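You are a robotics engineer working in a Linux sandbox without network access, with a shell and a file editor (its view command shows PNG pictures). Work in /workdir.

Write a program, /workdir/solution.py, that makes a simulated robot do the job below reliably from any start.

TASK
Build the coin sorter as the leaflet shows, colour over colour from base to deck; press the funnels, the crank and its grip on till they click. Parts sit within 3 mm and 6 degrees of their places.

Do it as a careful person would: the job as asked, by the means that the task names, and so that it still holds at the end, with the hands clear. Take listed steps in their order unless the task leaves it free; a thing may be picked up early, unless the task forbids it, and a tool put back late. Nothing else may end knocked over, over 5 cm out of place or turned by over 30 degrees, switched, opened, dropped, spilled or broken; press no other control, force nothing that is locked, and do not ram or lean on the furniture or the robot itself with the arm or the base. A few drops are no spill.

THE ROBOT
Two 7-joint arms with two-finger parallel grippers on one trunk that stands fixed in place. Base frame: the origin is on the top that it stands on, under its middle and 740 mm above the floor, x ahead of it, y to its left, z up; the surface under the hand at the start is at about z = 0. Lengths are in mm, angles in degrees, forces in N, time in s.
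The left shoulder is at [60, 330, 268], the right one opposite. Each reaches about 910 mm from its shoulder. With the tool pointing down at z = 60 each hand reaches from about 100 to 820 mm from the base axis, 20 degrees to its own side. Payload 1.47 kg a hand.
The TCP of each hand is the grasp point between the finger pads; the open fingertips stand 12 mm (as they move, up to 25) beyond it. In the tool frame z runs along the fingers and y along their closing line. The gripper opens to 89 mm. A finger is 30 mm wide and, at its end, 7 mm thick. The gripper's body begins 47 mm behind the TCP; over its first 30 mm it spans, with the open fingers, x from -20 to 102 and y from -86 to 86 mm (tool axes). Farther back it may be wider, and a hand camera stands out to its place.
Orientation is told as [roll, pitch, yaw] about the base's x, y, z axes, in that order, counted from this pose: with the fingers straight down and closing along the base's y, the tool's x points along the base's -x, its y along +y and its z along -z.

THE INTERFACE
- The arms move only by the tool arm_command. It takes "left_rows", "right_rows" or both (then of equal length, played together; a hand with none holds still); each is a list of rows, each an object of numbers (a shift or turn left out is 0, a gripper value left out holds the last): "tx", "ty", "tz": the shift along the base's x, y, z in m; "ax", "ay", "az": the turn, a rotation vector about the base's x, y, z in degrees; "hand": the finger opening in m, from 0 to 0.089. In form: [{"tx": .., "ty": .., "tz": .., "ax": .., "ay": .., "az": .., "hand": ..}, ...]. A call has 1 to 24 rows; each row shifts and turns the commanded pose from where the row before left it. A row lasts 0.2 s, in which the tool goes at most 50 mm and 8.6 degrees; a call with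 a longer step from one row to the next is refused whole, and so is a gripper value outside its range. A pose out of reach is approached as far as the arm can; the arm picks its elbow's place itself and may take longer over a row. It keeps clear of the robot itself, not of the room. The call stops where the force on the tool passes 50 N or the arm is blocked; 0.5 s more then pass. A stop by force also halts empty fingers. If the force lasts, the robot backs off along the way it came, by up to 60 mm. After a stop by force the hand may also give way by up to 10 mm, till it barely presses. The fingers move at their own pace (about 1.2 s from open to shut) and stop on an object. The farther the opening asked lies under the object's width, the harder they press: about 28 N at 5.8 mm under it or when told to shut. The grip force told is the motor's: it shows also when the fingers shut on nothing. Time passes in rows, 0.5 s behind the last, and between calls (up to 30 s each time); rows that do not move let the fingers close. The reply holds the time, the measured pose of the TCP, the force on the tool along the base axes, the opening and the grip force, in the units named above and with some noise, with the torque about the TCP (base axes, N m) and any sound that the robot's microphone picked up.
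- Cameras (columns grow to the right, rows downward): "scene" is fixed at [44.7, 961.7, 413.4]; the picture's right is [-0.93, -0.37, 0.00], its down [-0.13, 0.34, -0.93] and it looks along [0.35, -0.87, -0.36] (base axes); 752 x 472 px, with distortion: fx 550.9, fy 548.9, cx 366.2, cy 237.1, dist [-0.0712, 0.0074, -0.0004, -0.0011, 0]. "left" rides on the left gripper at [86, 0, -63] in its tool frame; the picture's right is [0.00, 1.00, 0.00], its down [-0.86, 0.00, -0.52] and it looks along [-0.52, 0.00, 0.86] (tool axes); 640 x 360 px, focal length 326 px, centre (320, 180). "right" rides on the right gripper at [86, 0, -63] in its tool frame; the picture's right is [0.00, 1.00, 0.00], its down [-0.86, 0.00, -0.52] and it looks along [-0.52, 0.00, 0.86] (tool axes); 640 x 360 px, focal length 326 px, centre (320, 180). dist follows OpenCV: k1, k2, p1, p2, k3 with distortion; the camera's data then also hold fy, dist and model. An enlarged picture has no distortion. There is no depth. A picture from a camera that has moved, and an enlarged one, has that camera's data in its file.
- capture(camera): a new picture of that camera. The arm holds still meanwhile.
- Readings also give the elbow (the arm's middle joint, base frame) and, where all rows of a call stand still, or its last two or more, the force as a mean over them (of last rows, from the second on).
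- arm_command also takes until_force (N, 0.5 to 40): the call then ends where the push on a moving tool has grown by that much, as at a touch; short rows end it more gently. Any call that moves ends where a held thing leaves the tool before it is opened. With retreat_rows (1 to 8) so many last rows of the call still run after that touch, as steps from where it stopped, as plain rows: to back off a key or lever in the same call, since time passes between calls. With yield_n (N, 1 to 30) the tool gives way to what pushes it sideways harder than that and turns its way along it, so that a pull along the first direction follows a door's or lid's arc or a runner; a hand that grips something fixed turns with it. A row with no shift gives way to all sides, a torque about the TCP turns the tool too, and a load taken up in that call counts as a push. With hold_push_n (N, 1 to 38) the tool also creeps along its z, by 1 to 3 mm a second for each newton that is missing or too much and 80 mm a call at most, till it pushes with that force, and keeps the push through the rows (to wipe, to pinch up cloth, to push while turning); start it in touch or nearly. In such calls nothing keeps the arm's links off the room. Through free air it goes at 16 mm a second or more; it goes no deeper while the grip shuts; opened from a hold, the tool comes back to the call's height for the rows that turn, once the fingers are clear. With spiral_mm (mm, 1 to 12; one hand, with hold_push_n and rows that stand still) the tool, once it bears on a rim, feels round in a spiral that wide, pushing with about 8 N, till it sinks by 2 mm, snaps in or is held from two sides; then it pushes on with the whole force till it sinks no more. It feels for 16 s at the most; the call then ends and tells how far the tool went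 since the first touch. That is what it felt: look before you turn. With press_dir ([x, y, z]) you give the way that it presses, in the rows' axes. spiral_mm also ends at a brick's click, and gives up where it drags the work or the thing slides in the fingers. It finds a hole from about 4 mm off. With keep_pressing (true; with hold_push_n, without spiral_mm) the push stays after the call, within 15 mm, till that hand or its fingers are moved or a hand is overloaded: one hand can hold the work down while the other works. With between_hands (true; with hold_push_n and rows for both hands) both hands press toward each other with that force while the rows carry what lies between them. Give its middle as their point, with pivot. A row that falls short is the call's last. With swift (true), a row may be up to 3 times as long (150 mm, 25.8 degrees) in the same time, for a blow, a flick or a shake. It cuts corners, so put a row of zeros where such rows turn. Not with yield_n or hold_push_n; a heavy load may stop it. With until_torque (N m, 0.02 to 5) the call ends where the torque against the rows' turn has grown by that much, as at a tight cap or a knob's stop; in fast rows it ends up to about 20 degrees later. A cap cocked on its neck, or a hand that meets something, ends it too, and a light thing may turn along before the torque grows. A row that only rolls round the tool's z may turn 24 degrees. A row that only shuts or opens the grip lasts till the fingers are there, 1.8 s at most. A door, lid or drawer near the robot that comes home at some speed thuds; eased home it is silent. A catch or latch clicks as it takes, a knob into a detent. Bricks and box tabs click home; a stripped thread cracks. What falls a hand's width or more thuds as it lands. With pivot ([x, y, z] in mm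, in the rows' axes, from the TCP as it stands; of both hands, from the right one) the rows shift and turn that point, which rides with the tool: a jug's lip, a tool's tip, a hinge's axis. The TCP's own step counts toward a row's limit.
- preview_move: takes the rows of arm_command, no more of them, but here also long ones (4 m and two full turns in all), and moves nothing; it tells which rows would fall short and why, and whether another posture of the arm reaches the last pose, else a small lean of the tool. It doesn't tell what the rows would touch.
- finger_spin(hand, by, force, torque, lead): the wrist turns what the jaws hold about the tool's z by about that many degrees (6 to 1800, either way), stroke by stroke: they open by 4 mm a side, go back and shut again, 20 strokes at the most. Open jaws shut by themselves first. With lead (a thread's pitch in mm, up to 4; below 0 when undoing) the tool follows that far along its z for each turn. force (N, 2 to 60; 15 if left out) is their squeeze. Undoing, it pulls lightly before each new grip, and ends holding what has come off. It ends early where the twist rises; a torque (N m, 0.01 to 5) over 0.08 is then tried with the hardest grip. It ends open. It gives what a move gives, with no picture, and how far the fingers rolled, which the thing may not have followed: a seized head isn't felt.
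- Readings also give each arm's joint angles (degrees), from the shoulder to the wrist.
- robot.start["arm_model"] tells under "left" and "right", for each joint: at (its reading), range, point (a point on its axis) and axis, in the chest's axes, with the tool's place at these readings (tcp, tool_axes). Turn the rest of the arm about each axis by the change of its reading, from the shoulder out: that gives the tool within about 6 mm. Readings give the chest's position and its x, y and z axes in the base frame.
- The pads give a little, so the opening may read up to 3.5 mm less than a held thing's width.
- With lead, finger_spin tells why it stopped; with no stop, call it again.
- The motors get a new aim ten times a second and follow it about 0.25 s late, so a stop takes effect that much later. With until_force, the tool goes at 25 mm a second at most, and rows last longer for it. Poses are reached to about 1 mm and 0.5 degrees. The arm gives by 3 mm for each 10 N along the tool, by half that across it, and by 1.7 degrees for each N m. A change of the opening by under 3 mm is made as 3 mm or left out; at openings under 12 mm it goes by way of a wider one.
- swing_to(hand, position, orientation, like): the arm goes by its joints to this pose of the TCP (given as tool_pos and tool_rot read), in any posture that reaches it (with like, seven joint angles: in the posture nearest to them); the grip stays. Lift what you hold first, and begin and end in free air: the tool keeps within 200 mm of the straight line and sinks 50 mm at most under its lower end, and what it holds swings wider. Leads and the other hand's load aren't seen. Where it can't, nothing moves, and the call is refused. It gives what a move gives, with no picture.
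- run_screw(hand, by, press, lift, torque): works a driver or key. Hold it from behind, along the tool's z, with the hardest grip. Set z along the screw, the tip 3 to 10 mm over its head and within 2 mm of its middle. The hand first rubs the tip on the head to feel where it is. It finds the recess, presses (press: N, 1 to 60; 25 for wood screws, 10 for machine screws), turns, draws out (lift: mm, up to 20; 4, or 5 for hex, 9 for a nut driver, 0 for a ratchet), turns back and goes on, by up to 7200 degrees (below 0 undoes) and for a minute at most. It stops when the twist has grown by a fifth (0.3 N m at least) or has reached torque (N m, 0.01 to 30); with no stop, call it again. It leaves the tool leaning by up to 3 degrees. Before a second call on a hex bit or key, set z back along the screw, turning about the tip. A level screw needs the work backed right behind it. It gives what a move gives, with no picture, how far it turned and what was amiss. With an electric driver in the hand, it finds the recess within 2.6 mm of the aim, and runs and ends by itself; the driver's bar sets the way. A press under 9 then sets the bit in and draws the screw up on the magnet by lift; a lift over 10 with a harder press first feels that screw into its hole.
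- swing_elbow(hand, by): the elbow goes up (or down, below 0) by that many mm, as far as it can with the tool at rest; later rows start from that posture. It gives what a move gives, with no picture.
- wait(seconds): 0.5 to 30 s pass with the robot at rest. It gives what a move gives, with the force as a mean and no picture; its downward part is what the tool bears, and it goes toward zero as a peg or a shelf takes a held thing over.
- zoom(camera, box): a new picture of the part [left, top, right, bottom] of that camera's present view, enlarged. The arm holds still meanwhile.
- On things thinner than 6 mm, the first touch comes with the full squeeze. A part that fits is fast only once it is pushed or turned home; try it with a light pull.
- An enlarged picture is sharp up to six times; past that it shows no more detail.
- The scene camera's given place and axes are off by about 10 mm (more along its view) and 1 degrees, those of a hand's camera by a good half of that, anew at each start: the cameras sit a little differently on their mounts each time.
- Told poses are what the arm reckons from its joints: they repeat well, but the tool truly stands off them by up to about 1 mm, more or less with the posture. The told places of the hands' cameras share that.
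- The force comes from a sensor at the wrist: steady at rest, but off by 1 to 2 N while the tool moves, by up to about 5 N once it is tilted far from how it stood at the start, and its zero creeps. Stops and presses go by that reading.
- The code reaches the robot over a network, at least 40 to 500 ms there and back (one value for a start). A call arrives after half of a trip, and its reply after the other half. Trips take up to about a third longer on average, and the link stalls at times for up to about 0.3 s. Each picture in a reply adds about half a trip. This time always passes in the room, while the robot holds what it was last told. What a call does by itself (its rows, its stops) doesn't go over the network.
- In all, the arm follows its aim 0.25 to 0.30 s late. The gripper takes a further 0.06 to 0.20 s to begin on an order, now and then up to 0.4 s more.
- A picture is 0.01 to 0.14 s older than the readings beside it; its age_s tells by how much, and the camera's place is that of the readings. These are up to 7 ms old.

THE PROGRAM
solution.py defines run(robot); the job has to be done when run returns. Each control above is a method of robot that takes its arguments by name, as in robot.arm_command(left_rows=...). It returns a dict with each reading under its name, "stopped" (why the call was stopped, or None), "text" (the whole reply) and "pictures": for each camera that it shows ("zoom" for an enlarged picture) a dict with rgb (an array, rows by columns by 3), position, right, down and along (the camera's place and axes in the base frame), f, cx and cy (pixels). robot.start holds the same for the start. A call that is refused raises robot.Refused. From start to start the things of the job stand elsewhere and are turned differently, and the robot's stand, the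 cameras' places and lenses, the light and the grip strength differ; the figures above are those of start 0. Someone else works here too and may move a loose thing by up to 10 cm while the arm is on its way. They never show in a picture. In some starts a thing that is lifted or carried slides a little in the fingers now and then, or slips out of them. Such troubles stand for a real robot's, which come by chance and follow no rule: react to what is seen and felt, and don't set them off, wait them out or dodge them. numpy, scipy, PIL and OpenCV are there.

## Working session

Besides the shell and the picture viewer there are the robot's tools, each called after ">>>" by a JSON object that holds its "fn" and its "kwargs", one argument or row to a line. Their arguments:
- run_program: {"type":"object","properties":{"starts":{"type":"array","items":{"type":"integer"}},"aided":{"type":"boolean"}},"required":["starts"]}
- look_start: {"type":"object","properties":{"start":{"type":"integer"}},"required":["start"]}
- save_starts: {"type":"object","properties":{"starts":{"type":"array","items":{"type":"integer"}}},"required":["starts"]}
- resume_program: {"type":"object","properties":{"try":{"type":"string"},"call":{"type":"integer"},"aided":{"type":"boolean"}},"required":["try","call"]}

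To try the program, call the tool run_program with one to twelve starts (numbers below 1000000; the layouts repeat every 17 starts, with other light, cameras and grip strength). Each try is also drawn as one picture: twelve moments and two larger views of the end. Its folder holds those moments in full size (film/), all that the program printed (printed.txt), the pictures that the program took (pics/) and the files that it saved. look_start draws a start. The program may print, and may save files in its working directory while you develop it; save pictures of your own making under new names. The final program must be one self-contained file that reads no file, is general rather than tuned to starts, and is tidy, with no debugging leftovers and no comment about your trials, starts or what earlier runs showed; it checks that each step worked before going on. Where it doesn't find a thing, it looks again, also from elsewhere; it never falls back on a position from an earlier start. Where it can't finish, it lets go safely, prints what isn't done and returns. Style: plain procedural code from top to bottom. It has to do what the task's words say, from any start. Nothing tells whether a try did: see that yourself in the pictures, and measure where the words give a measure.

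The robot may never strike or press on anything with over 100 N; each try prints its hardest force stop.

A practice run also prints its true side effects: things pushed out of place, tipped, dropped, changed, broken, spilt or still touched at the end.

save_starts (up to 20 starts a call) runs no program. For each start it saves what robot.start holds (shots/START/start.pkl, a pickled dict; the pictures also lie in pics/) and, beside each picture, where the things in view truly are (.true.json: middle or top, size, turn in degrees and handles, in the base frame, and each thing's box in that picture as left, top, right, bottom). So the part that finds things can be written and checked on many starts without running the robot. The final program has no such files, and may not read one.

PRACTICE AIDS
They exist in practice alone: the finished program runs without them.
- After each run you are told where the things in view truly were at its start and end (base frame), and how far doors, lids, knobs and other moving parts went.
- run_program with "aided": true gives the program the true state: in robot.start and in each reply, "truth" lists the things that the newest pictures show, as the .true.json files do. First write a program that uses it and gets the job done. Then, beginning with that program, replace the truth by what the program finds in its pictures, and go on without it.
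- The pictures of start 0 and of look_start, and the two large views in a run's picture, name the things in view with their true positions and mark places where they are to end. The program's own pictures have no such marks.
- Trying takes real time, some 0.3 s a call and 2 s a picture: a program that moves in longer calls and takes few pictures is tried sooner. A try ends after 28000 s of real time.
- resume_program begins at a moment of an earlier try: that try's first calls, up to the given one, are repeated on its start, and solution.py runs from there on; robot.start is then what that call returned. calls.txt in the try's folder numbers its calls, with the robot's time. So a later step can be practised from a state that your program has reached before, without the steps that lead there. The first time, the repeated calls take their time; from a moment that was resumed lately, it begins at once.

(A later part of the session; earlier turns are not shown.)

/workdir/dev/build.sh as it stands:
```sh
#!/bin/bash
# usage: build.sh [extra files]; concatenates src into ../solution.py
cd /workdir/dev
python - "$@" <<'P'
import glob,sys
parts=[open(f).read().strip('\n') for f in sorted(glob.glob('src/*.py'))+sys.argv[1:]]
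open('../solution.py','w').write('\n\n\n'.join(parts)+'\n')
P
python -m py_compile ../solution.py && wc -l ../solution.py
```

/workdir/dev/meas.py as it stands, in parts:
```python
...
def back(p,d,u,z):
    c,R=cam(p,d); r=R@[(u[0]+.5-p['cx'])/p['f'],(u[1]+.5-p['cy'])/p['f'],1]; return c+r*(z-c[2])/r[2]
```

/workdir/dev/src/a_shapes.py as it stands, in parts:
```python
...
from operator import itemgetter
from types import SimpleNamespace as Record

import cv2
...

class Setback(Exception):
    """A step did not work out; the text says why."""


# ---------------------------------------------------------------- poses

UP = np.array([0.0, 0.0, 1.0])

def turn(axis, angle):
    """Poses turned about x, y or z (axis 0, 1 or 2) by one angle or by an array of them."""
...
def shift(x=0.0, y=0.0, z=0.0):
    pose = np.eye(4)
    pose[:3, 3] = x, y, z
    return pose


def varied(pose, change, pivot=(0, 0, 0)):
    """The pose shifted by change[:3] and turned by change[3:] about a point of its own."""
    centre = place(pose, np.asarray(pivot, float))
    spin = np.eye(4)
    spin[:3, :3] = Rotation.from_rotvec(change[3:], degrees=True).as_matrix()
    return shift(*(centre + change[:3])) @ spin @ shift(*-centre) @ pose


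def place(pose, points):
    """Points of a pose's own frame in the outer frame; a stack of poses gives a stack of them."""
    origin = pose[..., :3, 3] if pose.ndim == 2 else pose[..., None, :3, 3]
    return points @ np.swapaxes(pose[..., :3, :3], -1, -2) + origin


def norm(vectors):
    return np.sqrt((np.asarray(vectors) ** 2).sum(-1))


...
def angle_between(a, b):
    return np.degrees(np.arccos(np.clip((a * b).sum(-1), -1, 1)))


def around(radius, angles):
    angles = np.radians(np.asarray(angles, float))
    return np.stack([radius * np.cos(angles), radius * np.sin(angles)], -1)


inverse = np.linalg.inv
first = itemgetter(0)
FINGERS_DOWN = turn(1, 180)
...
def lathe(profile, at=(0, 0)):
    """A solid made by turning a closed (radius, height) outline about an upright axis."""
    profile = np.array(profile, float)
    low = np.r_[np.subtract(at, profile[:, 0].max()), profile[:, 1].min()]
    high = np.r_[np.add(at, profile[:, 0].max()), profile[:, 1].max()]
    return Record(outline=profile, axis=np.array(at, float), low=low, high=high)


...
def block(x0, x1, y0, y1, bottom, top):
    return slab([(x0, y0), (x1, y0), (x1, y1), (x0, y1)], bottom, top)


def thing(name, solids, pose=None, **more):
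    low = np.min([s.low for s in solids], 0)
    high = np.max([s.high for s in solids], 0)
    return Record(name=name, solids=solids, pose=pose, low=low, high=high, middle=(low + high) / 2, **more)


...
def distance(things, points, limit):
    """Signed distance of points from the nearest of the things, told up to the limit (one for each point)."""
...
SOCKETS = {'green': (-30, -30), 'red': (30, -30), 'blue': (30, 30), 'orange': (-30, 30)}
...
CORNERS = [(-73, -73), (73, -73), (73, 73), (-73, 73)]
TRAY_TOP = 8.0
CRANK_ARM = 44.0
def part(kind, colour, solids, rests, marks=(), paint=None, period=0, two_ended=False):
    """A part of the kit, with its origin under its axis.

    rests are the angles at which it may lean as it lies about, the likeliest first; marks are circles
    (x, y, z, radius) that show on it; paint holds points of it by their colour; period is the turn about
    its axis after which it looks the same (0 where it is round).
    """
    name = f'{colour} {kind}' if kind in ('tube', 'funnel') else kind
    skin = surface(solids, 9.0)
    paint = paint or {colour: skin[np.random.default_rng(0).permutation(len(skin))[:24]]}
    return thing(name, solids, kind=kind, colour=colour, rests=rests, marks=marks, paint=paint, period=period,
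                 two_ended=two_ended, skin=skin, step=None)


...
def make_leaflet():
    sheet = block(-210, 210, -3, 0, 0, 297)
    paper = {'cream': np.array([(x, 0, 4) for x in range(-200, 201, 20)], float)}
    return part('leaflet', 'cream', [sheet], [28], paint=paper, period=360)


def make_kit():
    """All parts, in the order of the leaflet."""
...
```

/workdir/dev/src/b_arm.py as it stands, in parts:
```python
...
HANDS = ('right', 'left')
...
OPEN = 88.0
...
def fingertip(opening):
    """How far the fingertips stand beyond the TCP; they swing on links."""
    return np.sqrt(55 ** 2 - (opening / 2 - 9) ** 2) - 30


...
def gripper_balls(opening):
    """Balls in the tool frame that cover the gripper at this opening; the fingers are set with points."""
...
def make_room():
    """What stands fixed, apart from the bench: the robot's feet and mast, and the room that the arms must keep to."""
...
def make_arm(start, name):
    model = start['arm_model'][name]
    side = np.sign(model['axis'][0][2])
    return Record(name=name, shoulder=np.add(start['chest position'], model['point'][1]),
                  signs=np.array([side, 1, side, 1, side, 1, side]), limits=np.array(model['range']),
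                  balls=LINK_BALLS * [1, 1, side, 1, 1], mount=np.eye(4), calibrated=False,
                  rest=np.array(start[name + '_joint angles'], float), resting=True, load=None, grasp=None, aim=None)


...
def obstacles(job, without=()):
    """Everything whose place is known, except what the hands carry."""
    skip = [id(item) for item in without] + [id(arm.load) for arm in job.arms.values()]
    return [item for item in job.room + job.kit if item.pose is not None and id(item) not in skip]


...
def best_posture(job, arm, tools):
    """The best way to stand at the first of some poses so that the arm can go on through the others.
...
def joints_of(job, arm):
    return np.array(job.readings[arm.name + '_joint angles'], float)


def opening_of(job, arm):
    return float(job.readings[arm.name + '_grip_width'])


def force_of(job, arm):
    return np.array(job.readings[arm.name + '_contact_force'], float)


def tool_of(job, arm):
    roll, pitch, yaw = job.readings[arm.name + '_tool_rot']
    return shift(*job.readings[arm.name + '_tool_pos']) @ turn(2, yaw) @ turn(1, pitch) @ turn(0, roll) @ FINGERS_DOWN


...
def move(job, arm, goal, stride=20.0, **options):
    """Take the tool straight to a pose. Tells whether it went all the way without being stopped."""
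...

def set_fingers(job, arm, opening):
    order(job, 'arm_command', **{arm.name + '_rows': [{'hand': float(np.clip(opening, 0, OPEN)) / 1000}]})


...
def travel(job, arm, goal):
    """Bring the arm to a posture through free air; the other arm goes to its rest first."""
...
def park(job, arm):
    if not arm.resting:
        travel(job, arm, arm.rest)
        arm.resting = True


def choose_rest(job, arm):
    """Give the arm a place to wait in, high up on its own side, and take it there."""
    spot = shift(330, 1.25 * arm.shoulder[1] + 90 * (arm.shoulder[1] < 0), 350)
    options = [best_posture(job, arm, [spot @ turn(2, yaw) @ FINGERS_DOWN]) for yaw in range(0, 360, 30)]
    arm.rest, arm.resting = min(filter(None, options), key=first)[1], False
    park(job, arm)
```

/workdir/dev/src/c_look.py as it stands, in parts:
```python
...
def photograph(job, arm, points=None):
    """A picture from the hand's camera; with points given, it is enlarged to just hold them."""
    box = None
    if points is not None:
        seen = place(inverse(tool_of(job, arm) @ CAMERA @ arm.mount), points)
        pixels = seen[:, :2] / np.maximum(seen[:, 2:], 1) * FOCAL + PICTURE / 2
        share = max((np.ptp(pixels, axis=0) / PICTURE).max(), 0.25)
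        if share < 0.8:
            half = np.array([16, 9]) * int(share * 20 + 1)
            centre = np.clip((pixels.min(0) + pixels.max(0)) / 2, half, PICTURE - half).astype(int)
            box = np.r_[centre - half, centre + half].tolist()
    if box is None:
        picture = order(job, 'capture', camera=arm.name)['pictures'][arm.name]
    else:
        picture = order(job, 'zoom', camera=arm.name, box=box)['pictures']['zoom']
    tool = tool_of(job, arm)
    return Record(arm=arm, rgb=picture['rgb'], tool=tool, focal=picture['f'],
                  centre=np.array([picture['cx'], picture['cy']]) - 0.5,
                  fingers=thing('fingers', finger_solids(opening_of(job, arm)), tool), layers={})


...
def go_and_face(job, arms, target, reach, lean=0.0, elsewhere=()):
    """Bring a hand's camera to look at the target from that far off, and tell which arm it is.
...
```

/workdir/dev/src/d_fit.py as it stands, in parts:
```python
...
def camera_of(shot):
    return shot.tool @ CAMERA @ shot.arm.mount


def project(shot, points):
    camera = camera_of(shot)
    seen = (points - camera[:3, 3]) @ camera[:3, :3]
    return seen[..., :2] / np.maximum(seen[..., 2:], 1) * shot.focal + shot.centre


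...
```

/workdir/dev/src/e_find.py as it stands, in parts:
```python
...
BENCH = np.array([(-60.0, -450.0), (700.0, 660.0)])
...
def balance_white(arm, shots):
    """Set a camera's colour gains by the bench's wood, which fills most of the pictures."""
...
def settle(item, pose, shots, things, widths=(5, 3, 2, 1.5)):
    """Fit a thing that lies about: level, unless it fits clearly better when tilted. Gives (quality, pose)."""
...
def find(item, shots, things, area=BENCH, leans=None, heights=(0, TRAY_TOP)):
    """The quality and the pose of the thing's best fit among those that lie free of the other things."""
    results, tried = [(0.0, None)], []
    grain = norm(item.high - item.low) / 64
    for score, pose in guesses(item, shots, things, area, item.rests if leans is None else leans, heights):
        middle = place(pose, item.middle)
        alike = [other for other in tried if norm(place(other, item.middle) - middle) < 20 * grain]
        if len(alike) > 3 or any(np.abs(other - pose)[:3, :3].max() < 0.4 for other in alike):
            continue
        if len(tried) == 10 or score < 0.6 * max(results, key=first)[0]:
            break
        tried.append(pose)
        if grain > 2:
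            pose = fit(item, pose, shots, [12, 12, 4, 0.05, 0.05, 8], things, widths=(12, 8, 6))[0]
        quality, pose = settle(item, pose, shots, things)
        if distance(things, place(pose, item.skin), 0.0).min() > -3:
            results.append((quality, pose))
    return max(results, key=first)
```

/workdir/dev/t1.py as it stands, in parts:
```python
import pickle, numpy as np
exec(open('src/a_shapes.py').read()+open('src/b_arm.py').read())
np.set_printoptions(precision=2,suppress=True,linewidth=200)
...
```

```bash
cd /workdir/dev && python - <<'E'
s=open('src/a_shapes.py').read()
s=s.replace("from types import SimpleNamespace as Record\n","")
s=s.replace('''class Setback(Exception):''','''class Record:
    """A bundle of named values."""

    def __init__(self, **values):
        vars(self).update(values)


class Setback(Exception):''')
s=s.replace("skin=skin, step=None)","skin=skin, ruled_out=[])")
s+='''

def make_steps(kit):
    """The leaflet's steps: which part goes where on which other part, how deep it goes in, and whether it clicks."""
    named = {item.name: item for item in kit}
    base, deck, star, crank = (named[name] for name in ('base', 'deck', 'star wheel', 'crank'))
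    pillars = [item for item in kit if item.kind == 'pillar']
    stages = [
        [(named[colour + ' tube'], base, shift(x, y, 9), 12, False) for colour, (x, y) in SOCKETS.items()],
        [(named[colour + ' funnel'], base, shift(x, y, 65), 8, True) for colour, (x, y) in SOCKETS.items()],
        [(pillar, base, shift(x, y, 9), 12, False) for pillar, (x, y) in zip(pillars, CORNERS)],
        [(deck, base, shift(z=107), 12, False)],
        [(named['hopper ring'], deck, shift(z=6), 6, False)],
        [(star, deck, shift(z=6.5), 28, False)],
        [(crank, star, shift(z=44), 11, True)],
        [(named['grip'], crank, shift(CRANK_ARM, 0, 12), 10, True)],
    ]
    return [[Record(item=item, anchor=anchor, offset=offset, depth=depth, clicks=clicks)
             for item, anchor, offset, depth, clicks in stage] for stage in stages]
'''
open('src/a_shapes.py','w').write(s)

s=open('src/b_arm.py').read()
s=s.replace('''    skip = [id(item) for item in without] + [id(arm.load) for arm in job.arms.values()]
    return [item for item in job.room + job.kit if item.pose is not None and id(item) not in skip]''','''    skip = [*without, *(arm.load for arm in job.arms.values())]
    return [item for item in job.room + job.kit if item.pose is not None and item not in skip]''')
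s=s.replace("mount=np.eye(4), calibrated=False,","mount=np.eye(4), gains=np.ones(3),")
s=s.replace('''def set_fingers(job''','''def pause(job):
    """Let the arms come to rest, and take fresh readings."""
    order(job, 'wait', seconds=0.5)


def set_fingers(job''')
open('src/b_arm.py','w').write(s)

s=open('src/c_look.py').read()
s=s.replace('''    box = None
    if points''','''    pause(job)
    box = None
    if points''')
s+='''

def surroundings(item, margin):
    """Points that enclose a thing with a margin, for a picture of it."""
    corners = np.mgrid[-1:2:2, -1:2:2, -1:2:2].reshape(3, -1).T
    return place(item.pose, item.middle + corners * (item.high - item.middle + margin))
'''
open('src/c_look.py','w').write(s)

s=open('src/e_find.py').read()
s=s.replace('''        if distance(things, place(pose, item.skin), 0.0).min() > -3:
            results.append((quality, pose))''','''        skin = place(pose, item.skin)
        if (distance(things, np.r_[skin, skin + 6 * UP], 0.0).min() > -2.5
                and all(norm(place(pose, item.middle) - spot) > 15 for spot in item.ruled_out)):
            results.append((quality, pose))''')
open('src/e_find.py','w').write(s)
E
cat > src/f_survey.py <<'E'
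# ---------------------------------------------------------------- learning where everything is

FOUND = 0.42
SURVEY = {'right': [(430, -260), (430, 0), (160, -220), (160, 20)],
          'left': [(430, 240), (430, 480), (200, 480), (190, 240)]}
SEARCH_ORDER = ['base', 'deck', 'hopper ring', 'star wheel', 'funnel', 'tube', 'pillar', 'crank', 'grip']


def middle_of(item):
    return place(item.pose, item.middle)


def area_around(point, reach):
    return np.array([point[:2] - reach, point[:2] + reach])


def seen_things(job, item=None):
    """What may hide a part or take up its place."""
    return [other for other in obstacles(job, [item]) if other.name not in ('bounds', 'unknown', 'holder')]


def look_over_bench(job, lean=0):
    """Pictures of the whole bench, from the hands that are free."""
    shots, free = [], [arm for arm in job.arms.values() if arm.load is None]
    for name, targets in SURVEY.items():
        for target in targets:
            for arm in sorted(free, key=lambda arm: arm.name != name):
                try:
                    go_and_face(job, [arm], np.array([*target, 0.0]), 430, lean)
                except Setback:
                    continue
                set_fingers(job, arm, OPEN)
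                shots.append(photograph(job, arm))
                break
    if not shots:
        raise Setback('the bench cannot be looked over')
    return shots


def look_around(job, arms, target, views, points=None):
    """Pictures of a place, each from another side; views are the distances and leans to take them from."""
    shots = []
    for reach, lean in views:
        arm = go_and_face(job, arms, target, reach, lean, [camera_of(shot)[:3, 3] for shot in shots])
        arms = [arm]
        shots.append(photograph(job, arm, points))
    return shots


def calibrate(job, arm, base):
    """Learn how the camera truly sits on this hand, from pictures of the base."""
    for _ in range(3):
        top = place(base.pose, base.high * UP)
        shots = look_around(job, [arm], top, [(330, 15), (250, 30), (250, 30), (300, 45), (330, 30)],
                            surroundings(base, 0) * (1, 1, 0) + top * UP)
        sightings = [(shot, *find(base, [shot], [], area_around(top, 95), heights=(0,))) for shot in shots]
        sightings = [(shot, pose) for shot, quality, pose in sightings if quality > 0.3]
        if len(sightings) < 3:
            continue
        corners = np.c_[CORNERS, np.full(4, base.high[2])]
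        pixels = [project(shot, place(pose, corners)) for shot, pose in sightings]
        last = sightings[-1][1]
        rough = shift(*last[:2, 3]) @ turn(2, np.degrees(np.arctan2(last[1, 0], last[0, 0])))

        def misses(change):
            arm.mount = varied(np.eye(4), change[:6])
            base.pose = rough @ shift(*change[6:8]) @ turn(2, change[8])
            return np.concatenate([(project(shot, place(base.pose, corners)) - seen).ravel()
                                   for (shot, _), seen in zip(sightings, pixels)] + [change[:3] / 6, change[3:6]])

        misses(least_squares(misses, np.zeros(9), loss='soft_l1').x)
        base.pose, share = fit(base, base.pose, shots, [3, 3, 0.01, 0.01, 0.01, 2], widths=(8, 5, 3, 2, 1.5),
                               mount_slack=[4, 4, 6, 1, 1, 1])
        if share > 0.55:
            return
    raise Setback(f'the {arm.name} camera cannot be calibrated on the base')


def survey(job):
    """Find the base, calibrate both cameras on it, and find the leaflet and the parts."""
    base, leaflet = job.kit[0], make_leaflet()
    unknown = thing('unknown', [block(90, 900, -900, 900, 0, 130), block(490, 900, -900, 900, 0, 280)], np.eye(4))
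    job.room.append(unknown)
    for arm in job.arms.values():
        choose_rest(job, arm)
    shots = []
    for lean in (0, 15, 30):
        shots += look_over_bench(job, lean)
        for arm in {shot.arm for shot in shots}:
            balance_white(arm, [shot for shot in shots if shot.arm is arm])
        quality, base.pose = max((find(base, [shot], [], heights=(0,)) for shot in shots), key=first)
        if quality > FOUND:
            break
    else:
        raise Setback('the base is not to be found')
    for arm in reversed(job.arms.values()):
        calibrate(job, arm, base)
    quality, leaflet.pose = find(leaflet, shots, [], heights=(0,))
    if quality < 0.15:
        leaflet = thing('leaflet', [block(510, 900, -900, 900, 0, 280)], np.eye(4))
    job.room.append(leaflet)
    for item in sorted(job.kit[1:], key=lambda item: SEARCH_ORDER.index(item.kind)):
        leans = item.rests[:1] if item.kind in ('star wheel', 'pillar', 'crank') else item.rests
        quality, pose = find(item, shots, seen_things(job), leans=leans, heights=heights_of(item))
        item.pose = tidy_spin(item, pose) if quality > FOUND else None
    for item in job.kit:
        if item.pose is None:
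            locate(job, item)
    job.room.remove(unknown)
    pillars = [item for item in job.kit if item.kind == 'pillar']
    job.room += [thing('holder', [lathe([(10, 0), (17, 0), (17, 21), (10, 21)])], shift(*pillar.pose[:2, 3]))
                 for pillar in pillars if pillar.pose[2, 2] > 0.99]


def heights_of(item):
    """What a part may stand on: the bench, a tray, or for the deck its two strips."""
    return (0, TRAY_TOP, 20) if item.kind == 'deck' else (0, TRAY_TOP)


def tidy_spin(item, pose):
    """The same pose, for a round part with its x axis turned as far up as it goes."""
    if item.period or abs(pose[2, 2]) > 0.999:
        return pose
    return pose @ turn(2, np.degrees(np.arctan2(pose[2, 1], pose[2, 0])))


def free_arms(job):
    return [arm for arm in job.arms.values() if arm.load is None]


def inspect(job, item):
    """Look closely from two sides at where a part seems to be, and tell whether it is there."""
    middle = middle_of(item)
    reach = 190 + norm(item.high - item.low) / 2
    shots = look_around(job, free_arms(job), middle, [(reach, 35)] * 2, surroundings(item, 25))
    quality, pose = find(item, shots, seen_things(job, item), area_around(middle, 15),
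                         heights=(0, TRAY_TOP, max(place(item.pose, item.skin)[:, 2].min(), 0)))
    if quality > FOUND:
        item.pose = tidy_spin(item, pose)
    return quality > FOUND


def locate(job, item):
    """Search for a part: round the place where it was last, then over the whole bench from new angles."""
    last, item.ruled_out = item.pose, []
    for lean in ([None] if last is not None else []) + [15, 30]:
        item.pose = None
        if lean is None:
            target = place(last, item.middle) * (1, 1, 0)
            shots, area = look_around(job, free_arms(job), target, [(400, 15)] * 2), area_around(target, 170)
        else:
            shots, area = look_over_bench(job, lean), BENCH
        for _ in range(3):
            quality, pose = find(item, shots, seen_things(job, item), area, heights=(0, TRAY_TOP, 21))
            if quality < 0.8 * FOUND:
                break
            item.pose = pose
            if inspect(job, item):
                return
            item.ruled_out.append(middle_of(item))
    item.pose = None
    raise Setback(f'the {item.name} is not to be found')
E
cat > src/g_plan.py <<'E'
# ---------------------------------------------------------------- planning a transfer

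CRUISING_HEIGHT = 135.0
PICK_PLAY, RELEASE_PLAY = 14.0, 10.0


def grasp_of(width, low, tilt=0, azimuth=0, across=None, at=(0, 0), cost=0):
    """A way to hold a part: the tool's pose in the part's frame, leaning from its axis by tilt.

    The fingers reach down to the height low on the part, and by across past its axis.
    """
    cos, sin = around(1, abs(tilt))
    across = 15 * cos + 10 * sin if across is None else across
    tip = shift(np.sign(tilt) * (15 * cos - across), 0, low + 15 * sin)
    pose = shift(*at) @ turn(2, azimuth) @ tip @ turn(1, tilt) @ FINGERS_DOWN @ shift(z=-fingertip(width))
    return Record(pose=pose, width=width, cost=cost + 0.8 * abs(tilt) + 5 * (tilt < 0))


def grasps_of(item):
    """The ways to hold a part, the best first."""
    slight, width = (0, 20, -20), 2 * item.high[1]
    if item.kind == 'deck':
        grasps = [grasp_of(12, 9, tilt, azimuth) for tilt in slight for azimuth in range(0, 360, 30)]
    elif item.kind == 'hopper ring':
        grasps = [grasp_of(5, 14, tilt, azimuth, at=(60.6, 0)) for tilt in slight for azimuth in (90, 270)]
    elif item.kind == 'star wheel':
        grasps = [grasp_of(26, 22, tilt, azimuth) for tilt in slight for azimuth in range(0, 90, 30)]
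    elif item.kind == 'crank':
        grasps = [grasp_of(22, 2.5, tilt, azimuth, at=(3, 0)) for tilt in slight for azimuth in (0, 180)]
    else:
        low, low_aslant = {'tube': (38, 28), 'funnel': (13, 7), 'pillar': (74, 62), 'grip': (8, 2.5)}[item.kind]
        grasps = [grasp_of(width, low - abs(tilt) / 6, tilt) for tilt in (0, 15, -15, 30, -30)]
        grasps += [grasp_of(width, low_aslant, side * tilt, across=min(width / 2 - 2.5, 12))
                   for tilt in (45, 60, 75, 90) for side in (1, -1)]
    return sorted(grasps, key=lambda grasp: grasp.cost)


def same_poses(item, pose, flips=False):
    """The poses in which a part is just as in this one."""
    poses = pose @ turn(2, np.arange(0, 360, item.period or 15))
    if flips and item.two_ended:
        return np.concatenate([poses, poses @ shift(z=item.high[2]) @ turn(0, 180)])
    return poses


def stations(item, pose, grasp, depth=12):
    """Poses of the tool about a grasp: drawn far back, just clear of the part, at it, and lifted with it."""
    tool = pose @ grasp
    clear = fingertip(0) - place(inverse(grasp), item.skin)[:, 2].min() + 8
    far = np.clip((CRUISING_HEIGHT + 25 - tool[2, 3]) / max(-tool[2, 2], 0.1), clear + 40, max(150, clear + 40))
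    rise = max(CRUISING_HEIGHT - place(pose, item.skin)[:, 2].min(), depth + 25)
    return tool @ shift(z=-far), tool @ shift(z=-clear), tool, shift(z=rise) @ tool


def crowding(job, item, pose, tools, opening):
    """How tight it is for the gripper at these poses about the part; infinite where it would touch something."""
    balls = gripper_balls(opening)
    centres = place(np.array(tools), balls[:, :3])
    radii = balls[:, 3] + 4 * (balls[:, 3] > 0)
    floor = np.clip(place(pose, item.skin)[:, 2].min(), 0, TRAY_TOP)
    if (centres[..., 2] - radii).min() < floor + 1:
        return np.inf
    gaps = (distance(obstacles(job, [item]), centres, radii + 20) - radii).min(0)
    return np.inf if gaps.min() < 1.2 else (np.exp(-gaps / 5) * (1 + radii / 2)).sum()


def best_way(job, arm, item, poses, grasp, width, depth=None):
    """The best of the poses of a part to take it in, or with a depth to put it in: (cost, pose, joints) or None."""
    options = []
    for pose in poses:
        if (pose @ grasp)[2, 2] > 0.1:
            continue
        far, near, tool, lifted = stations(item, pose, grasp, depth or 12)
        tight = crowding(job, item, pose, [far, near, (near + tool) / 2, tool, (tool + lifted) / 2, lifted],
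                         width + (PICK_PLAY if depth is None else RELEASE_PLAY))
        route = [far, tool, lifted] if depth is None else [lifted, tool, far]
        found = best_posture(job, arm, route) if np.isfinite(tight) else None
        if found:
            options.append((tight + found[0], pose, found[1]))
    return min(options, key=first, default=None)


def plan_transfer(job, item, goals, depth):
    """The best arm and grasp to take a part from where it is to one of the goals, or None."""
    best = None
    for grasp in grasps_of(item):
        if best and best.cost < grasp.cost + 45:
            break
        for arm in job.arms.values():
            take = best_way(job, arm, item, same_poses(item, item.pose, True), grasp.pose, grasp.width)
            put = take and best_way(job, arm, item, goals, grasp.pose, grasp.width, depth)
            cost = put and grasp.cost + take[0] + put[0] + 10 * arm.resting
            if put and (best is None or cost < best.cost):
                best = Record(cost=cost, arm=arm, grasp=grasp.pose, width=grasp.width, pose=take[1], joints=take[2])
    return best
E
cat > src/h_handle.py <<'E'
# ---------------------------------------------------------------- taking a part and putting it in

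def must_move(job, arm, goal, **options):
    if not move(job, arm, goal, **options):
        raise Setback(f'the {arm.name} hand was stopped on its way')


def pose_error(item, pose, goal):
    """How far a part is from a goal, in mm and in degrees."""
    relative = inverse(goal) @ pose
    lean = angle_between(relative[:3, 2], UP)
    spin = np.degrees(np.arctan2(relative[1, 0], relative[0, 0]))
    spin = abs((spin + item.period / 2) % item.period - item.period / 2) if item.period else 0
    return norm(place(relative, item.middle) - item.middle), max(lean, spin)


def follow(job, item, shots):
    """Correct a part's pose by pictures in which it should be about where it was, and tell whether it is."""
    things = seen_things(job, item)
    pose = fit(item, item.pose, shots, [4, 4, 4, 0.05, 0.05, 5], things, widths=(12, 8, 6))[0]
    quality, pose = settle(item, pose, shots, things)
    if quality > FOUND:
        item.pose = pose
    return quality > FOUND


def holds_load(job, arm):
    return max(arm.width - 4.5, 1.5) < opening_of(job, arm) < arm.width + 3


def take(job, item, plan):
    """Go to a part, correct the grasp by two pictures on the way down, close on it and lift it."""
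    arm, item.pose = plan.arm, plan.pose
    travel(job, arm, plan.joints)
    set_fingers(job, arm, plan.width + PICK_PLAY)
    shots = []
    for station in (1, 2):
        shots.append(photograph(job, arm, surroundings(item, 12)))
        if not follow(job, item, shots):
            raise Lost(f'the {item.name} is not where it was')
        far, near, tool, lifted = stations(item, item.pose, plan.grasp)
        if max(pose_error(item, item.pose, plan.pose)) > 8:
            item.pose = tidy_spin(item, item.pose)
            raise Setback(f'the {item.name} lies otherwise than it seemed')
        must_move(job, arm, near, until_force=8) if station == 1 else move(job, arm, near)
    if not move(job, arm, tool, stride=5, until_force=5) and norm((tool_of(job, arm) - tool)[:3, 3]) > 3:
        job.refused.append(plan.joints)
        raise Lost(f'the fingers met something on their way to the {item.name}')
    set_fingers(job, arm, 0)
    pause(job)
    arm.width = plan.width
    if not holds_load(job, arm):
        raise Lost(f'the fingers did not close on the {item.name}')
    arm.load, arm.grasp = item, inverse(tool_of(job, arm)) @ item.pose
    arm.grasp[1, 3] = inverse(plan.grasp)[1, 3]
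    must_move(job, arm, shift(z=20) @ arm.aim, stride=5)
    must_move(job, arm, shift(z=lifted[2, 3] - arm.aim[2, 3]) @ arm.aim)


def measure_load(job, arm, shot):
    """Correct by a picture how the part sits in the fingers; it may have slid."""
    item, best = arm.load, (0, None)
    pivot = place(inverse(item.pose) @ shot.tool, 12 * UP)
    for slide, tilt in [(0, 0), (5, 0), (0, 8), (0, -8), (10, 0), (0, 18), (0, -18), (6, 12), (6, -12), (15, 0)]:
        guess = varied(item.pose, np.r_[-slide * UP, tilt * shot.tool[:3, 1]], pivot)
        pose, share = fit(item, guess, [shot], [2, 0.4, 2, 0.7, 3, 1.5], axes=shot.tool[:3, :3],
                          widths=(10, 7, 5, 3, 2, 1.5))
        if share > best[0] + 0.03:
            best = share, pose
        if best[0] > 0.6:
            break
    if best[0] < 0.3:
        raise Setback(f'the {item.name} cannot be made out in the fingers')
    item.pose = best[1]
    arm.grasp = inverse(shot.tool) @ item.pose


def shift_built(job, anchor, pose):
    """Take a new pose for a part of the sorter; what is built on it goes along."""
    change = pose @ inverse(anchor.pose)
    for item in job.built[job.built.index(anchor):]:
        item.pose = change @ item.pose


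def measure_anchor(job, anchor, shots):
    """Correct by pictures where a part of the sorter is, and tell whether it is still about there."""
    things = seen_things(job, anchor) + [arm.load for arm in job.arms.values() if arm.load is not None]
    pose, share = fit(anchor, anchor.pose, shots, [3, 3, 0.4, 0.03, 0.03, 3], things, widths=(8, 5, 3, 2, 1.5))
    if share > 0.4:
        shift_built(job, anchor, pose)
    return share > 0.4


def tool_for(job, arm, goal):
    """The pose of the tool that has its load at the goal, with the least turn from where it is."""
    relative = inverse(goal) @ arm.load.pose
    spin = np.degrees(np.arctan2(relative[1, 0] - relative[0, 1], relative[0, 0] + relative[1, 1]))
    period = arm.load.period
    return goal @ turn(2, period * round(spin / period) if period else spin) @ inverse(arm.grasp)


def carry(job, arm, goal, depth):
    """Bring the load high over its goal."""
    for _ in range(4):
        way = best_way(job, arm, arm.load, same_poses(arm.load, goal), inverse(arm.grasp), arm.width, depth)
        if way is None:
            break
        try:
            return travel(job, arm, way[2])
        except Setback:
            pause(job)
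            if not holds_load(job, arm):
                raise
    raise Setback(f'the {arm.load.name} cannot be brought to its place')


def bear(job, arm, zero, push):
    """Move the aim so that the tool bears down with this force and gives way to the side."""
    felt = force_of(job, arm) - zero - push * UP
    along = arm.aim[:3, 2]
    step = 0.15 * (felt + along * (along @ felt))
    move(job, arm, shift(*(step * min(1, 3 / max(norm(step), 1e-6)))) @ arm.aim)
    pause(job)


def push_home(job, arm, target, clicks):
    """Go down to the tool's pose at which the part is home, giving way to the side; tell whether it got there."""
    pause(job)
    zero, job.sounds = force_of(job, arm), ''
    most, push, stalled = 30 if clicks else 13, 0, 0
    for _ in range(24):
        felt, gap = (force_of(job, arm) - zero)[2], tool_of(job, arm)[2, 3] - target[2, 3]
        if 'snap' in job.sounds or (not clicks and gap < 1.5 and felt > 3) or stalled > 2 or gap < -3:
            break
        if felt < 2 and gap > 1.5:
            move(job, arm, shift(z=target[2, 3] - 1 - arm.aim[2, 3]) @ arm.aim, stride=3, until_force=4)
            pause(job)
            push = 0
        else:
            stalled += push == most
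            push = min(push + 5, most)
            bear(job, arm, zero, push)
    home = 'snap' in job.sounds or -3 < gap < 1.5 + clicks
    for _ in range(3):
        if norm(force_of(job, arm) - zero) > 3.5:
            bear(job, arm, zero, 1)
    return home


def let_go(job, arm):
    """Open the fingers and draw the hand back."""
    item, grasp = arm.load, inverse(arm.grasp)
    arm.load = None
    set_fingers(job, arm, arm.width + RELEASE_PLAY)
    far, near, tool, _ = stations(item, item.pose, grasp)
    must_move(job, arm, near, stride=8)
    must_move(job, arm, far)


def put_in(job, arm, step):
    """Line the load up over its place by a picture, put it in and let go. Tells whether a click was heard."""
    item, anchor = step.item, step.anchor
    carry(job, arm, anchor.pose @ step.offset, step.depth)
    for nudge in [(0, 0), (0, 0), *around(1.5, (0, 180, 90, 270))]:
        must_move(job, arm, shift(z=step.depth + 22) @ tool_for(job, arm, anchor.pose @ step.offset), until_force=8)
        shot = photograph(job, arm)
        if not holds_load(job, arm):
            raise Lost(f'the {item.name} has slipped out')
        measure_load(job, arm, shot)
        if item.kind != 'deck' and not measure_anchor(job, anchor, [shot]):
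            raise Setback(f'the {anchor.name} is not where it was')
        target = shift(*nudge) @ tool_for(job, arm, anchor.pose @ step.offset)
        must_move(job, arm, shift(z=step.depth + 14) @ target)
        if push_home(job, arm, target, step.clicks):
            clicked = 'snap' in job.sounds
            let_go(job, arm)
            return clicked
    raise Setback(f'the {item.name} does not go in')


def sits_right(job, step, shots):
    """Whether the pictures show the part at its place; its pose is set to what they show."""
    item, goal = step.item, step.anchor.pose @ step.offset
    spin = np.degrees(np.arctan2(*(inverse(goal) @ item.pose)[1::-1, 0]))
    things = seen_things(job, item)
    pose, share = fit(item, goal, shots, [1, 1, 3, 2, 2, 3], things, widths=(10, 7, 5, 3, 2, 1.5))
    off, turned = pose_error(item, pose, goal)
    item.pose = pose
    return share > 0.35 and off < 2.2 and turned < 4
E
cat > src/i_main.py <<'E'
# ---------------------------------------------------------------- the job

def withdraw(job, arm):
    """After a setback: let go of nothing but air, and rise clear of the parts."""
    pause(job)
    if arm.load is not None and not holds_load(job, arm):
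        arm.load = None
    if arm.load is None:
        if opening_of(job, arm) < arm.width + 5:
            set_fingers(job, arm, arm.width + PICK_PLAY)
        move(job, arm, arm.aim @ shift(z=-40))
    move(job, arm, shift(z=max(CRUISING_HEIGHT + 40 - arm.aim[2, 3], 20)) @ arm.aim)


def attempt(job, step):
    item, anchor = step.item, step.anchor
    if item.pose is None:
        locate(job, item)
    elif item.kind == 'grip' and not inspect(job, item):
        raise Lost(f'the {item.name} is not where it was')
    plan = plan_transfer(job, item, same_poses(item, anchor.pose @ step.offset), step.depth)
    if plan is None:
        raise Setback(f'the {item.name} cannot be reached')
    arm = plan.arm
    if item.kind == 'deck':
        shots = look_around(job, [arm], middle_of(anchor), [(320, 25)] * 2, surroundings(anchor, 10))
        if not measure_anchor(job, anchor, shots):
            raise Setback(f'the {anchor.name} is not where it was')
    take(job, item, plan)
    clicked = put_in(job, arm, step)
    if not sits_right(job, step, [photograph(job, arm, surroundings(item, 12))]):
        print('   doubt', item.name)
    if step.clicks and not clicked:
        print('   no click', item.name)
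    item.pose = anchor.pose @ step.offset
    job.built.append(item)


def build(job, stages):
    for stage in stages:
        for _ in range(3):
            for step in stage:
                if step.item in job.built:
                    continue
                try:
                    attempt(job, step)
                except Setback as setback:
                    print(f'Setback: {setback}.')
                    for arm in job.arms.values():
                        if not arm.resting:
                            withdraw(job, arm)
                        if arm.load is not None:
                            raise
                    if isinstance(setback, Lost):
                        locate(job, step.item)
        if any(step.item not in job.built for step in stage):
            raise Setback('a step cannot be finished')


def run(robot):
    kit = make_kit()
    job = Record(robot=robot, readings=dict(robot.start), sounds='', room=make_room(), kit=kit, built=kit[:1],
                 arms={name: make_arm(robot.start, name) for name in HANDS}, refused=[],
                 dice=np.random.default_rng(0))
    for arm in job.arms.values():
        arm.aim = tool_of(job, arm)
    try:
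        survey(job)
        build(job, make_steps(kit))
    except Setback as setback:
        print(f'Stopped: {setback}.')
    for arm in job.arms.values():
        park(job, arm)
    missing = [item.name for item in kit if item not in job.built]
    print('Not done: ' + ', '.join(missing) + '.' if missing else 'The coin sorter is built.')
E
python - <<'E'
s=open('/workdir/dev/src/a_shapes.py').read()
s=s.replace('''    """A step did not work out; the text says why."""
''','''    """A step did not work out; the text says why."""


class Lost(Setback):
    """A part is not where it was thought to be."""
''')
open('/workdir/dev/src/a_shapes.py','w').write(s)
s=open('/workdir/dev/src/b_arm.py').read()
s=s.replace("load=None, grasp=None, aim=None)","aim=None,\n                  load=None, grasp=None, width=0.0)")
open('/workdir/dev/src/b_arm.py','w').write(s)
E
cat > harness.py <<'E'
# ---- dev harness
import pickle, time, copy, sys, traceback
np.set_printoptions(precision=1, suppress=True, linewidth=250)
LOG = open('log.txt', 'w', buffering=1)
DEV = Record(job=None, t=0, n=0, calls=0, depth=0, text='')
def log(*a): print(f'{DEV.t:6.1f} #{DEV.calls:<4d}' + ' ' * DEV.depth, *a, file=LOG)
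def brief(v):
    if isinstance(v, np.ndarray):
        if v.shape == (4, 4): return f'<{v[:3, 3]} z{(v[:3, 2] * 100).round().astype(int)} a{np.degrees(np.arctan2(v[1, 0], v[0, 0])):.1f}>'
        return str(v) if v.size < 10 else '[..]'
    if hasattr(v, 'name'): return v.name
    if hasattr(v, 'item') and hasattr(v, 'anchor'): return v.item.name
    if hasattr(v, 'rgb'): return f'shot{v.n}'
    if hasattr(v, 'joints'): return f'plan {v.arm.name} c{v.cost:.0f} tool {brief(v.pose @ v.grasp)} q{v.joints.round()}'
    if isinstance(v, (float, np.floating)): return f'{v:.2f}'
    if isinstance(v, (tuple, list)): return '(' + ','.join(map(brief, v[:8])) + ')' if len(v) < 9 else '(..)'
    return '' if isinstance(v, Record) else str(v)
def wrap(name, args=(), start=False, after=None):
    f = globals()[name]
    def g(*a, **k):
        t = time.process_time(); head = name + ' ' + ' '.join(brief(a[i]) for i in args if i < len(a))
        if start: log('>', head)
        DEV.depth += 1
        try: r = f(*a, **k)
        except Setback as e:
            DEV.depth -= 1; log(head, '!!', e); raise
        DEV.depth -= 1; t = time.process_time() - t
        if not start or r is not None or after: log(head, '=', brief(r), after(*a) if after else '', f'[{t:.0f}s]' if t > 2 else '')
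        return r
    globals()[name] = g
_order = order
def order(job, control, **k):
    DEV.job = job; DEV.calls += 1
    try: r = _order(job, control, **k)
    except job.robot.Refused as e:
        log('REFUSED', control, str(e)[:200], k.get('like') and np.array(k['like']).round()); raise
    DEV.t = r.get('time_s', DEV.t)
    extra = [l for l in r['text'].split('\n') if l and not l.startswith(('left_', 'right_', 'chest', 'time_s', 'left j', 'right j'))]
    if extra and control not in ('capture', 'zoom'): log('   |', control, ' / '.join(extra)[:230])
    return r
_photograph = photograph
def photograph(job, arm, points=None):
    s = _photograph(job, arm, points); DEV.n += 1; s.n = DEV.n
    pickle.dump(dict(arm=arm.name, mount=arm.mount, gains=arm.gains, tool=s.tool, focal=s.focal, centre=s.centre, opening=opening_of(job, arm),
                     png=cv2.imencode('.png', s.rgb)[1], poses=[p.pose for p in job.kit], room=[(t.name, t.pose) for t in job.room],
                     load=arm.load and job.kit.index(arm.load)), open(f'shot{s.n}.pkl', 'wb'))
    return s
_fit = fit
def fit(item, pose, shots, *a, **k):
    r = _fit(item, pose, shots, *a, **k); DEV.share = r[1]; DEV.fits = getattr(DEV, 'fits', 0) + 1
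    return r
_bear = bear
def bear(job, arm, zero, push):
    log(f'  bear {push}: at', tool_of(job, arm)[:3, 3], 'aim', arm.aim[:3, 3], 'F', force_of(job, arm) - zero, 'w', opening_of(job, arm)); return _bear(job, arm, zero, push)
_measure_load = measure_load
def measure_load(job, arm, shot):
    g = arm.grasp; DEV.fits = 0
    try: _measure_load(job, arm, shot)
    finally:
        m = arm.load.middle; d = arm.grasp @ inverse(g)
        log(f'measure_load shot{shot.n} d', place(arm.grasp, m) - place(g, m), Rotation.from_matrix(d[:3, :3]).as_rotvec(degrees=True), f'share {DEV.share:.2f} fits {DEV.fits} w', opening_of(job, arm))
sh = lambda job, item, *a: f'{DEV.share:.2f} {brief(item.pose)}'
wrap('find', (0, 1)); wrap('calibrate', (1,), after=lambda job, arm, base: f'{DEV.share:.2f} {brief(base.pose)} mount {arm.mount[:3, 3]}')
wrap('inspect', (1,), True); wrap('locate', (1,), True); wrap('plan_transfer', (1,)); wrap('follow', (1, 2), after=sh)
wrap('take', (1,), True); wrap('measure_anchor', (1,), after=sh); wrap('push_home', (2,), after=lambda job, arm, *a: brief(tool_of(job, arm)))
wrap('sits_right', (1, 2), after=lambda job, step, s: f'{DEV.share:.2f} off {(inverse(step.anchor.pose @ step.offset) @ step.item.pose)[:3, 3]} {brief(pose_error(step.item, step.item.pose, step.anchor.pose @ step.offset))}')
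wrap('attempt', (1,), True); wrap('withdraw', (1,), True); wrap('carry', (1,), after=lambda job, arm, *a: f'{brief(arm.aim)} {joints_of(job, arm).round()}')
_run = run
def run(robot):
    t = time.time()
    try: _run(robot)
    except Exception:
        log(traceback.format_exc()); print(traceback.format_exc()[-600:])
    log('end; cpu', round(time.process_time()), 'wall', round(time.time() - t))
E
./build.sh harness.py
```

```text
1646 ../solution.py
```

>>> {"fn": "run_program", "kwargs": {
  "starts": [0]
}}

```text
start 0: the program ran to its end; ended at 7 s after 3 calls; force stops 0; side effects: none; picture: runs/012_start0/film.png
truly, at the start (base frame, mm): sorter base middle [345.0, 90.0, 11.0], turned -90.0 degrees; dime sorting tube middle [360.0, -58.0, 40.0], turned 50.0 degrees; cent sorting tube middle [464.0, -150.0, 32.0], turned 115.0 degrees; nickel sorting tube middle [335.0, -284.0, 40.0], turned -90.0 degrees; quarter sorting tube middle [364.0, -124.0, 40.0], turned 73.0 degrees; sorter pillar middle [407.0, -86.0, 64.0], turned -90.0 degrees; sorter pillar middle [407.0, -152.0, 64.0], turned -90.0 degrees; sorter pillar middle [407.0, -218.0, 64.0], turned -90.0 degrees; sorter pillar middle [407.0, -284.0, 64.0], turned -90.0 degrees; sorting deck middle [430.0, 435.0, 37.0], turned -90.0 degrees; hopper ring middle [268.0, 293.0, 26.0], turned -90.0 degrees; star wheel middle [222.0, 480.0, 36.0], turned -18.0 degrees; dime funnel middle [257.0, -138.0, 21.0], turned -147.0 degrees; cent funnel middle [273.0, -282.0, 21.0], turned -18.0 degrees; nickel funnel middle [251.0, -64.0, 21.0], turned -166.0 degrees; quarter funnel middle [166.0, -239.0, 13.0], turned -166.0 degrees
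truly, at the end (base frame, mm): sorter base middle [345.0, 90.0, 11.0], turned -90.0 degrees; dime sorting tube middle [360.0, -58.0, 40.0], turned 50.0 degrees; cent sorting tube middle [464.0, -150.0, 32.0], turned 115.0 degrees; nickel sorting tube middle [335.0, -284.0, 40.0], turned -90.0 degrees; quarter sorting tube middle [364.0, -124.0, 40.0], turned 73.0 degrees; sorter pillar middle [407.0, -86.0, 64.0], turned -90.0 degrees; sorter pillar middle [407.0, -152.0, 64.0], turned -90.0 degrees; sorter pillar middle [407.0, -218.0, 64.0], turned -90.0 degrees; sorter pillar middle [407.0, -284.0, 64.0], turned -90.0 degrees; sorting deck middle [430.0, 435.0, 37.0], turned -90.0 degrees; hopper ring middle [268.0, 293.0, 26.0], turned -90.0 degrees; star wheel middle [222.0, 480.0, 36.0], turned -18.0 degrees; dime funnel middle [257.0, -138.0, 21.0], turned -147.0 degrees; cent funnel middle [273.0, -282.0, 21.0], turned -18.0 degrees; nickel funnel middle [251.0, -64.0, 21.0], turned -166.0 degrees; quarter funnel middle [166.0, -239.0, 13.0], turned -166.0 degrees
Stopped: the bench cannot be looked over.
Not done: green tube, red tube, blue tube, orange tube, green funnel, red funnel, blue funnel, orange funnel, pillar, pillar, pillar, pillar, deck, hopper ring, star wheel, crank, grip.
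```

```bash
cd /workdir; ls dev dev/src; wc -l dev/src/*.py; cat dev/build.sh
```

```text
dev:
build.sh
cal0.pkl
carve.py
collect.py
dv.py
harness.py
kin.py
kin2.py
lib0.py
lib1.py
lib2.py
m1.py
m2.py
m3.py
meas.py
mont.py
ortho.py
ovl.py
plot.py
src
t1.py
t2.py
t3.py
t4.py
t5.py
t6.py

dev/src:
a_shapes.py
b_arm.py
c_look.py
d_fit.py
e_find.py
f_survey.py
g_plan.py
h_handle.py
i_main.py
  254 dev/src/a_shapes.py
  346 dev/src/b_arm.py
   73 dev/src/c_look.py
  169 dev/src/d_fit.py
  191 dev/src/e_find.py
  162 dev/src/f_survey.py
   95 dev/src/g_plan.py
  189 dev/src/h_handle.py
   75 dev/src/i_main.py
 1554 total
#!/bin/bash
# usage: build.sh [extra files]; concatenates src into ../solution.py
cd /workdir/dev
python - "$@" <<'P'
import glob,sys
parts=[open(f).read().strip('\n') for f in sorted(glob.glob('src/*.py'))+sys.argv[1:]]
open('../solution.py','w').write('\n\n\n'.join(parts)+'\n')
P
python -m py_compile ../solution.py && wc -l ../solution.py
```

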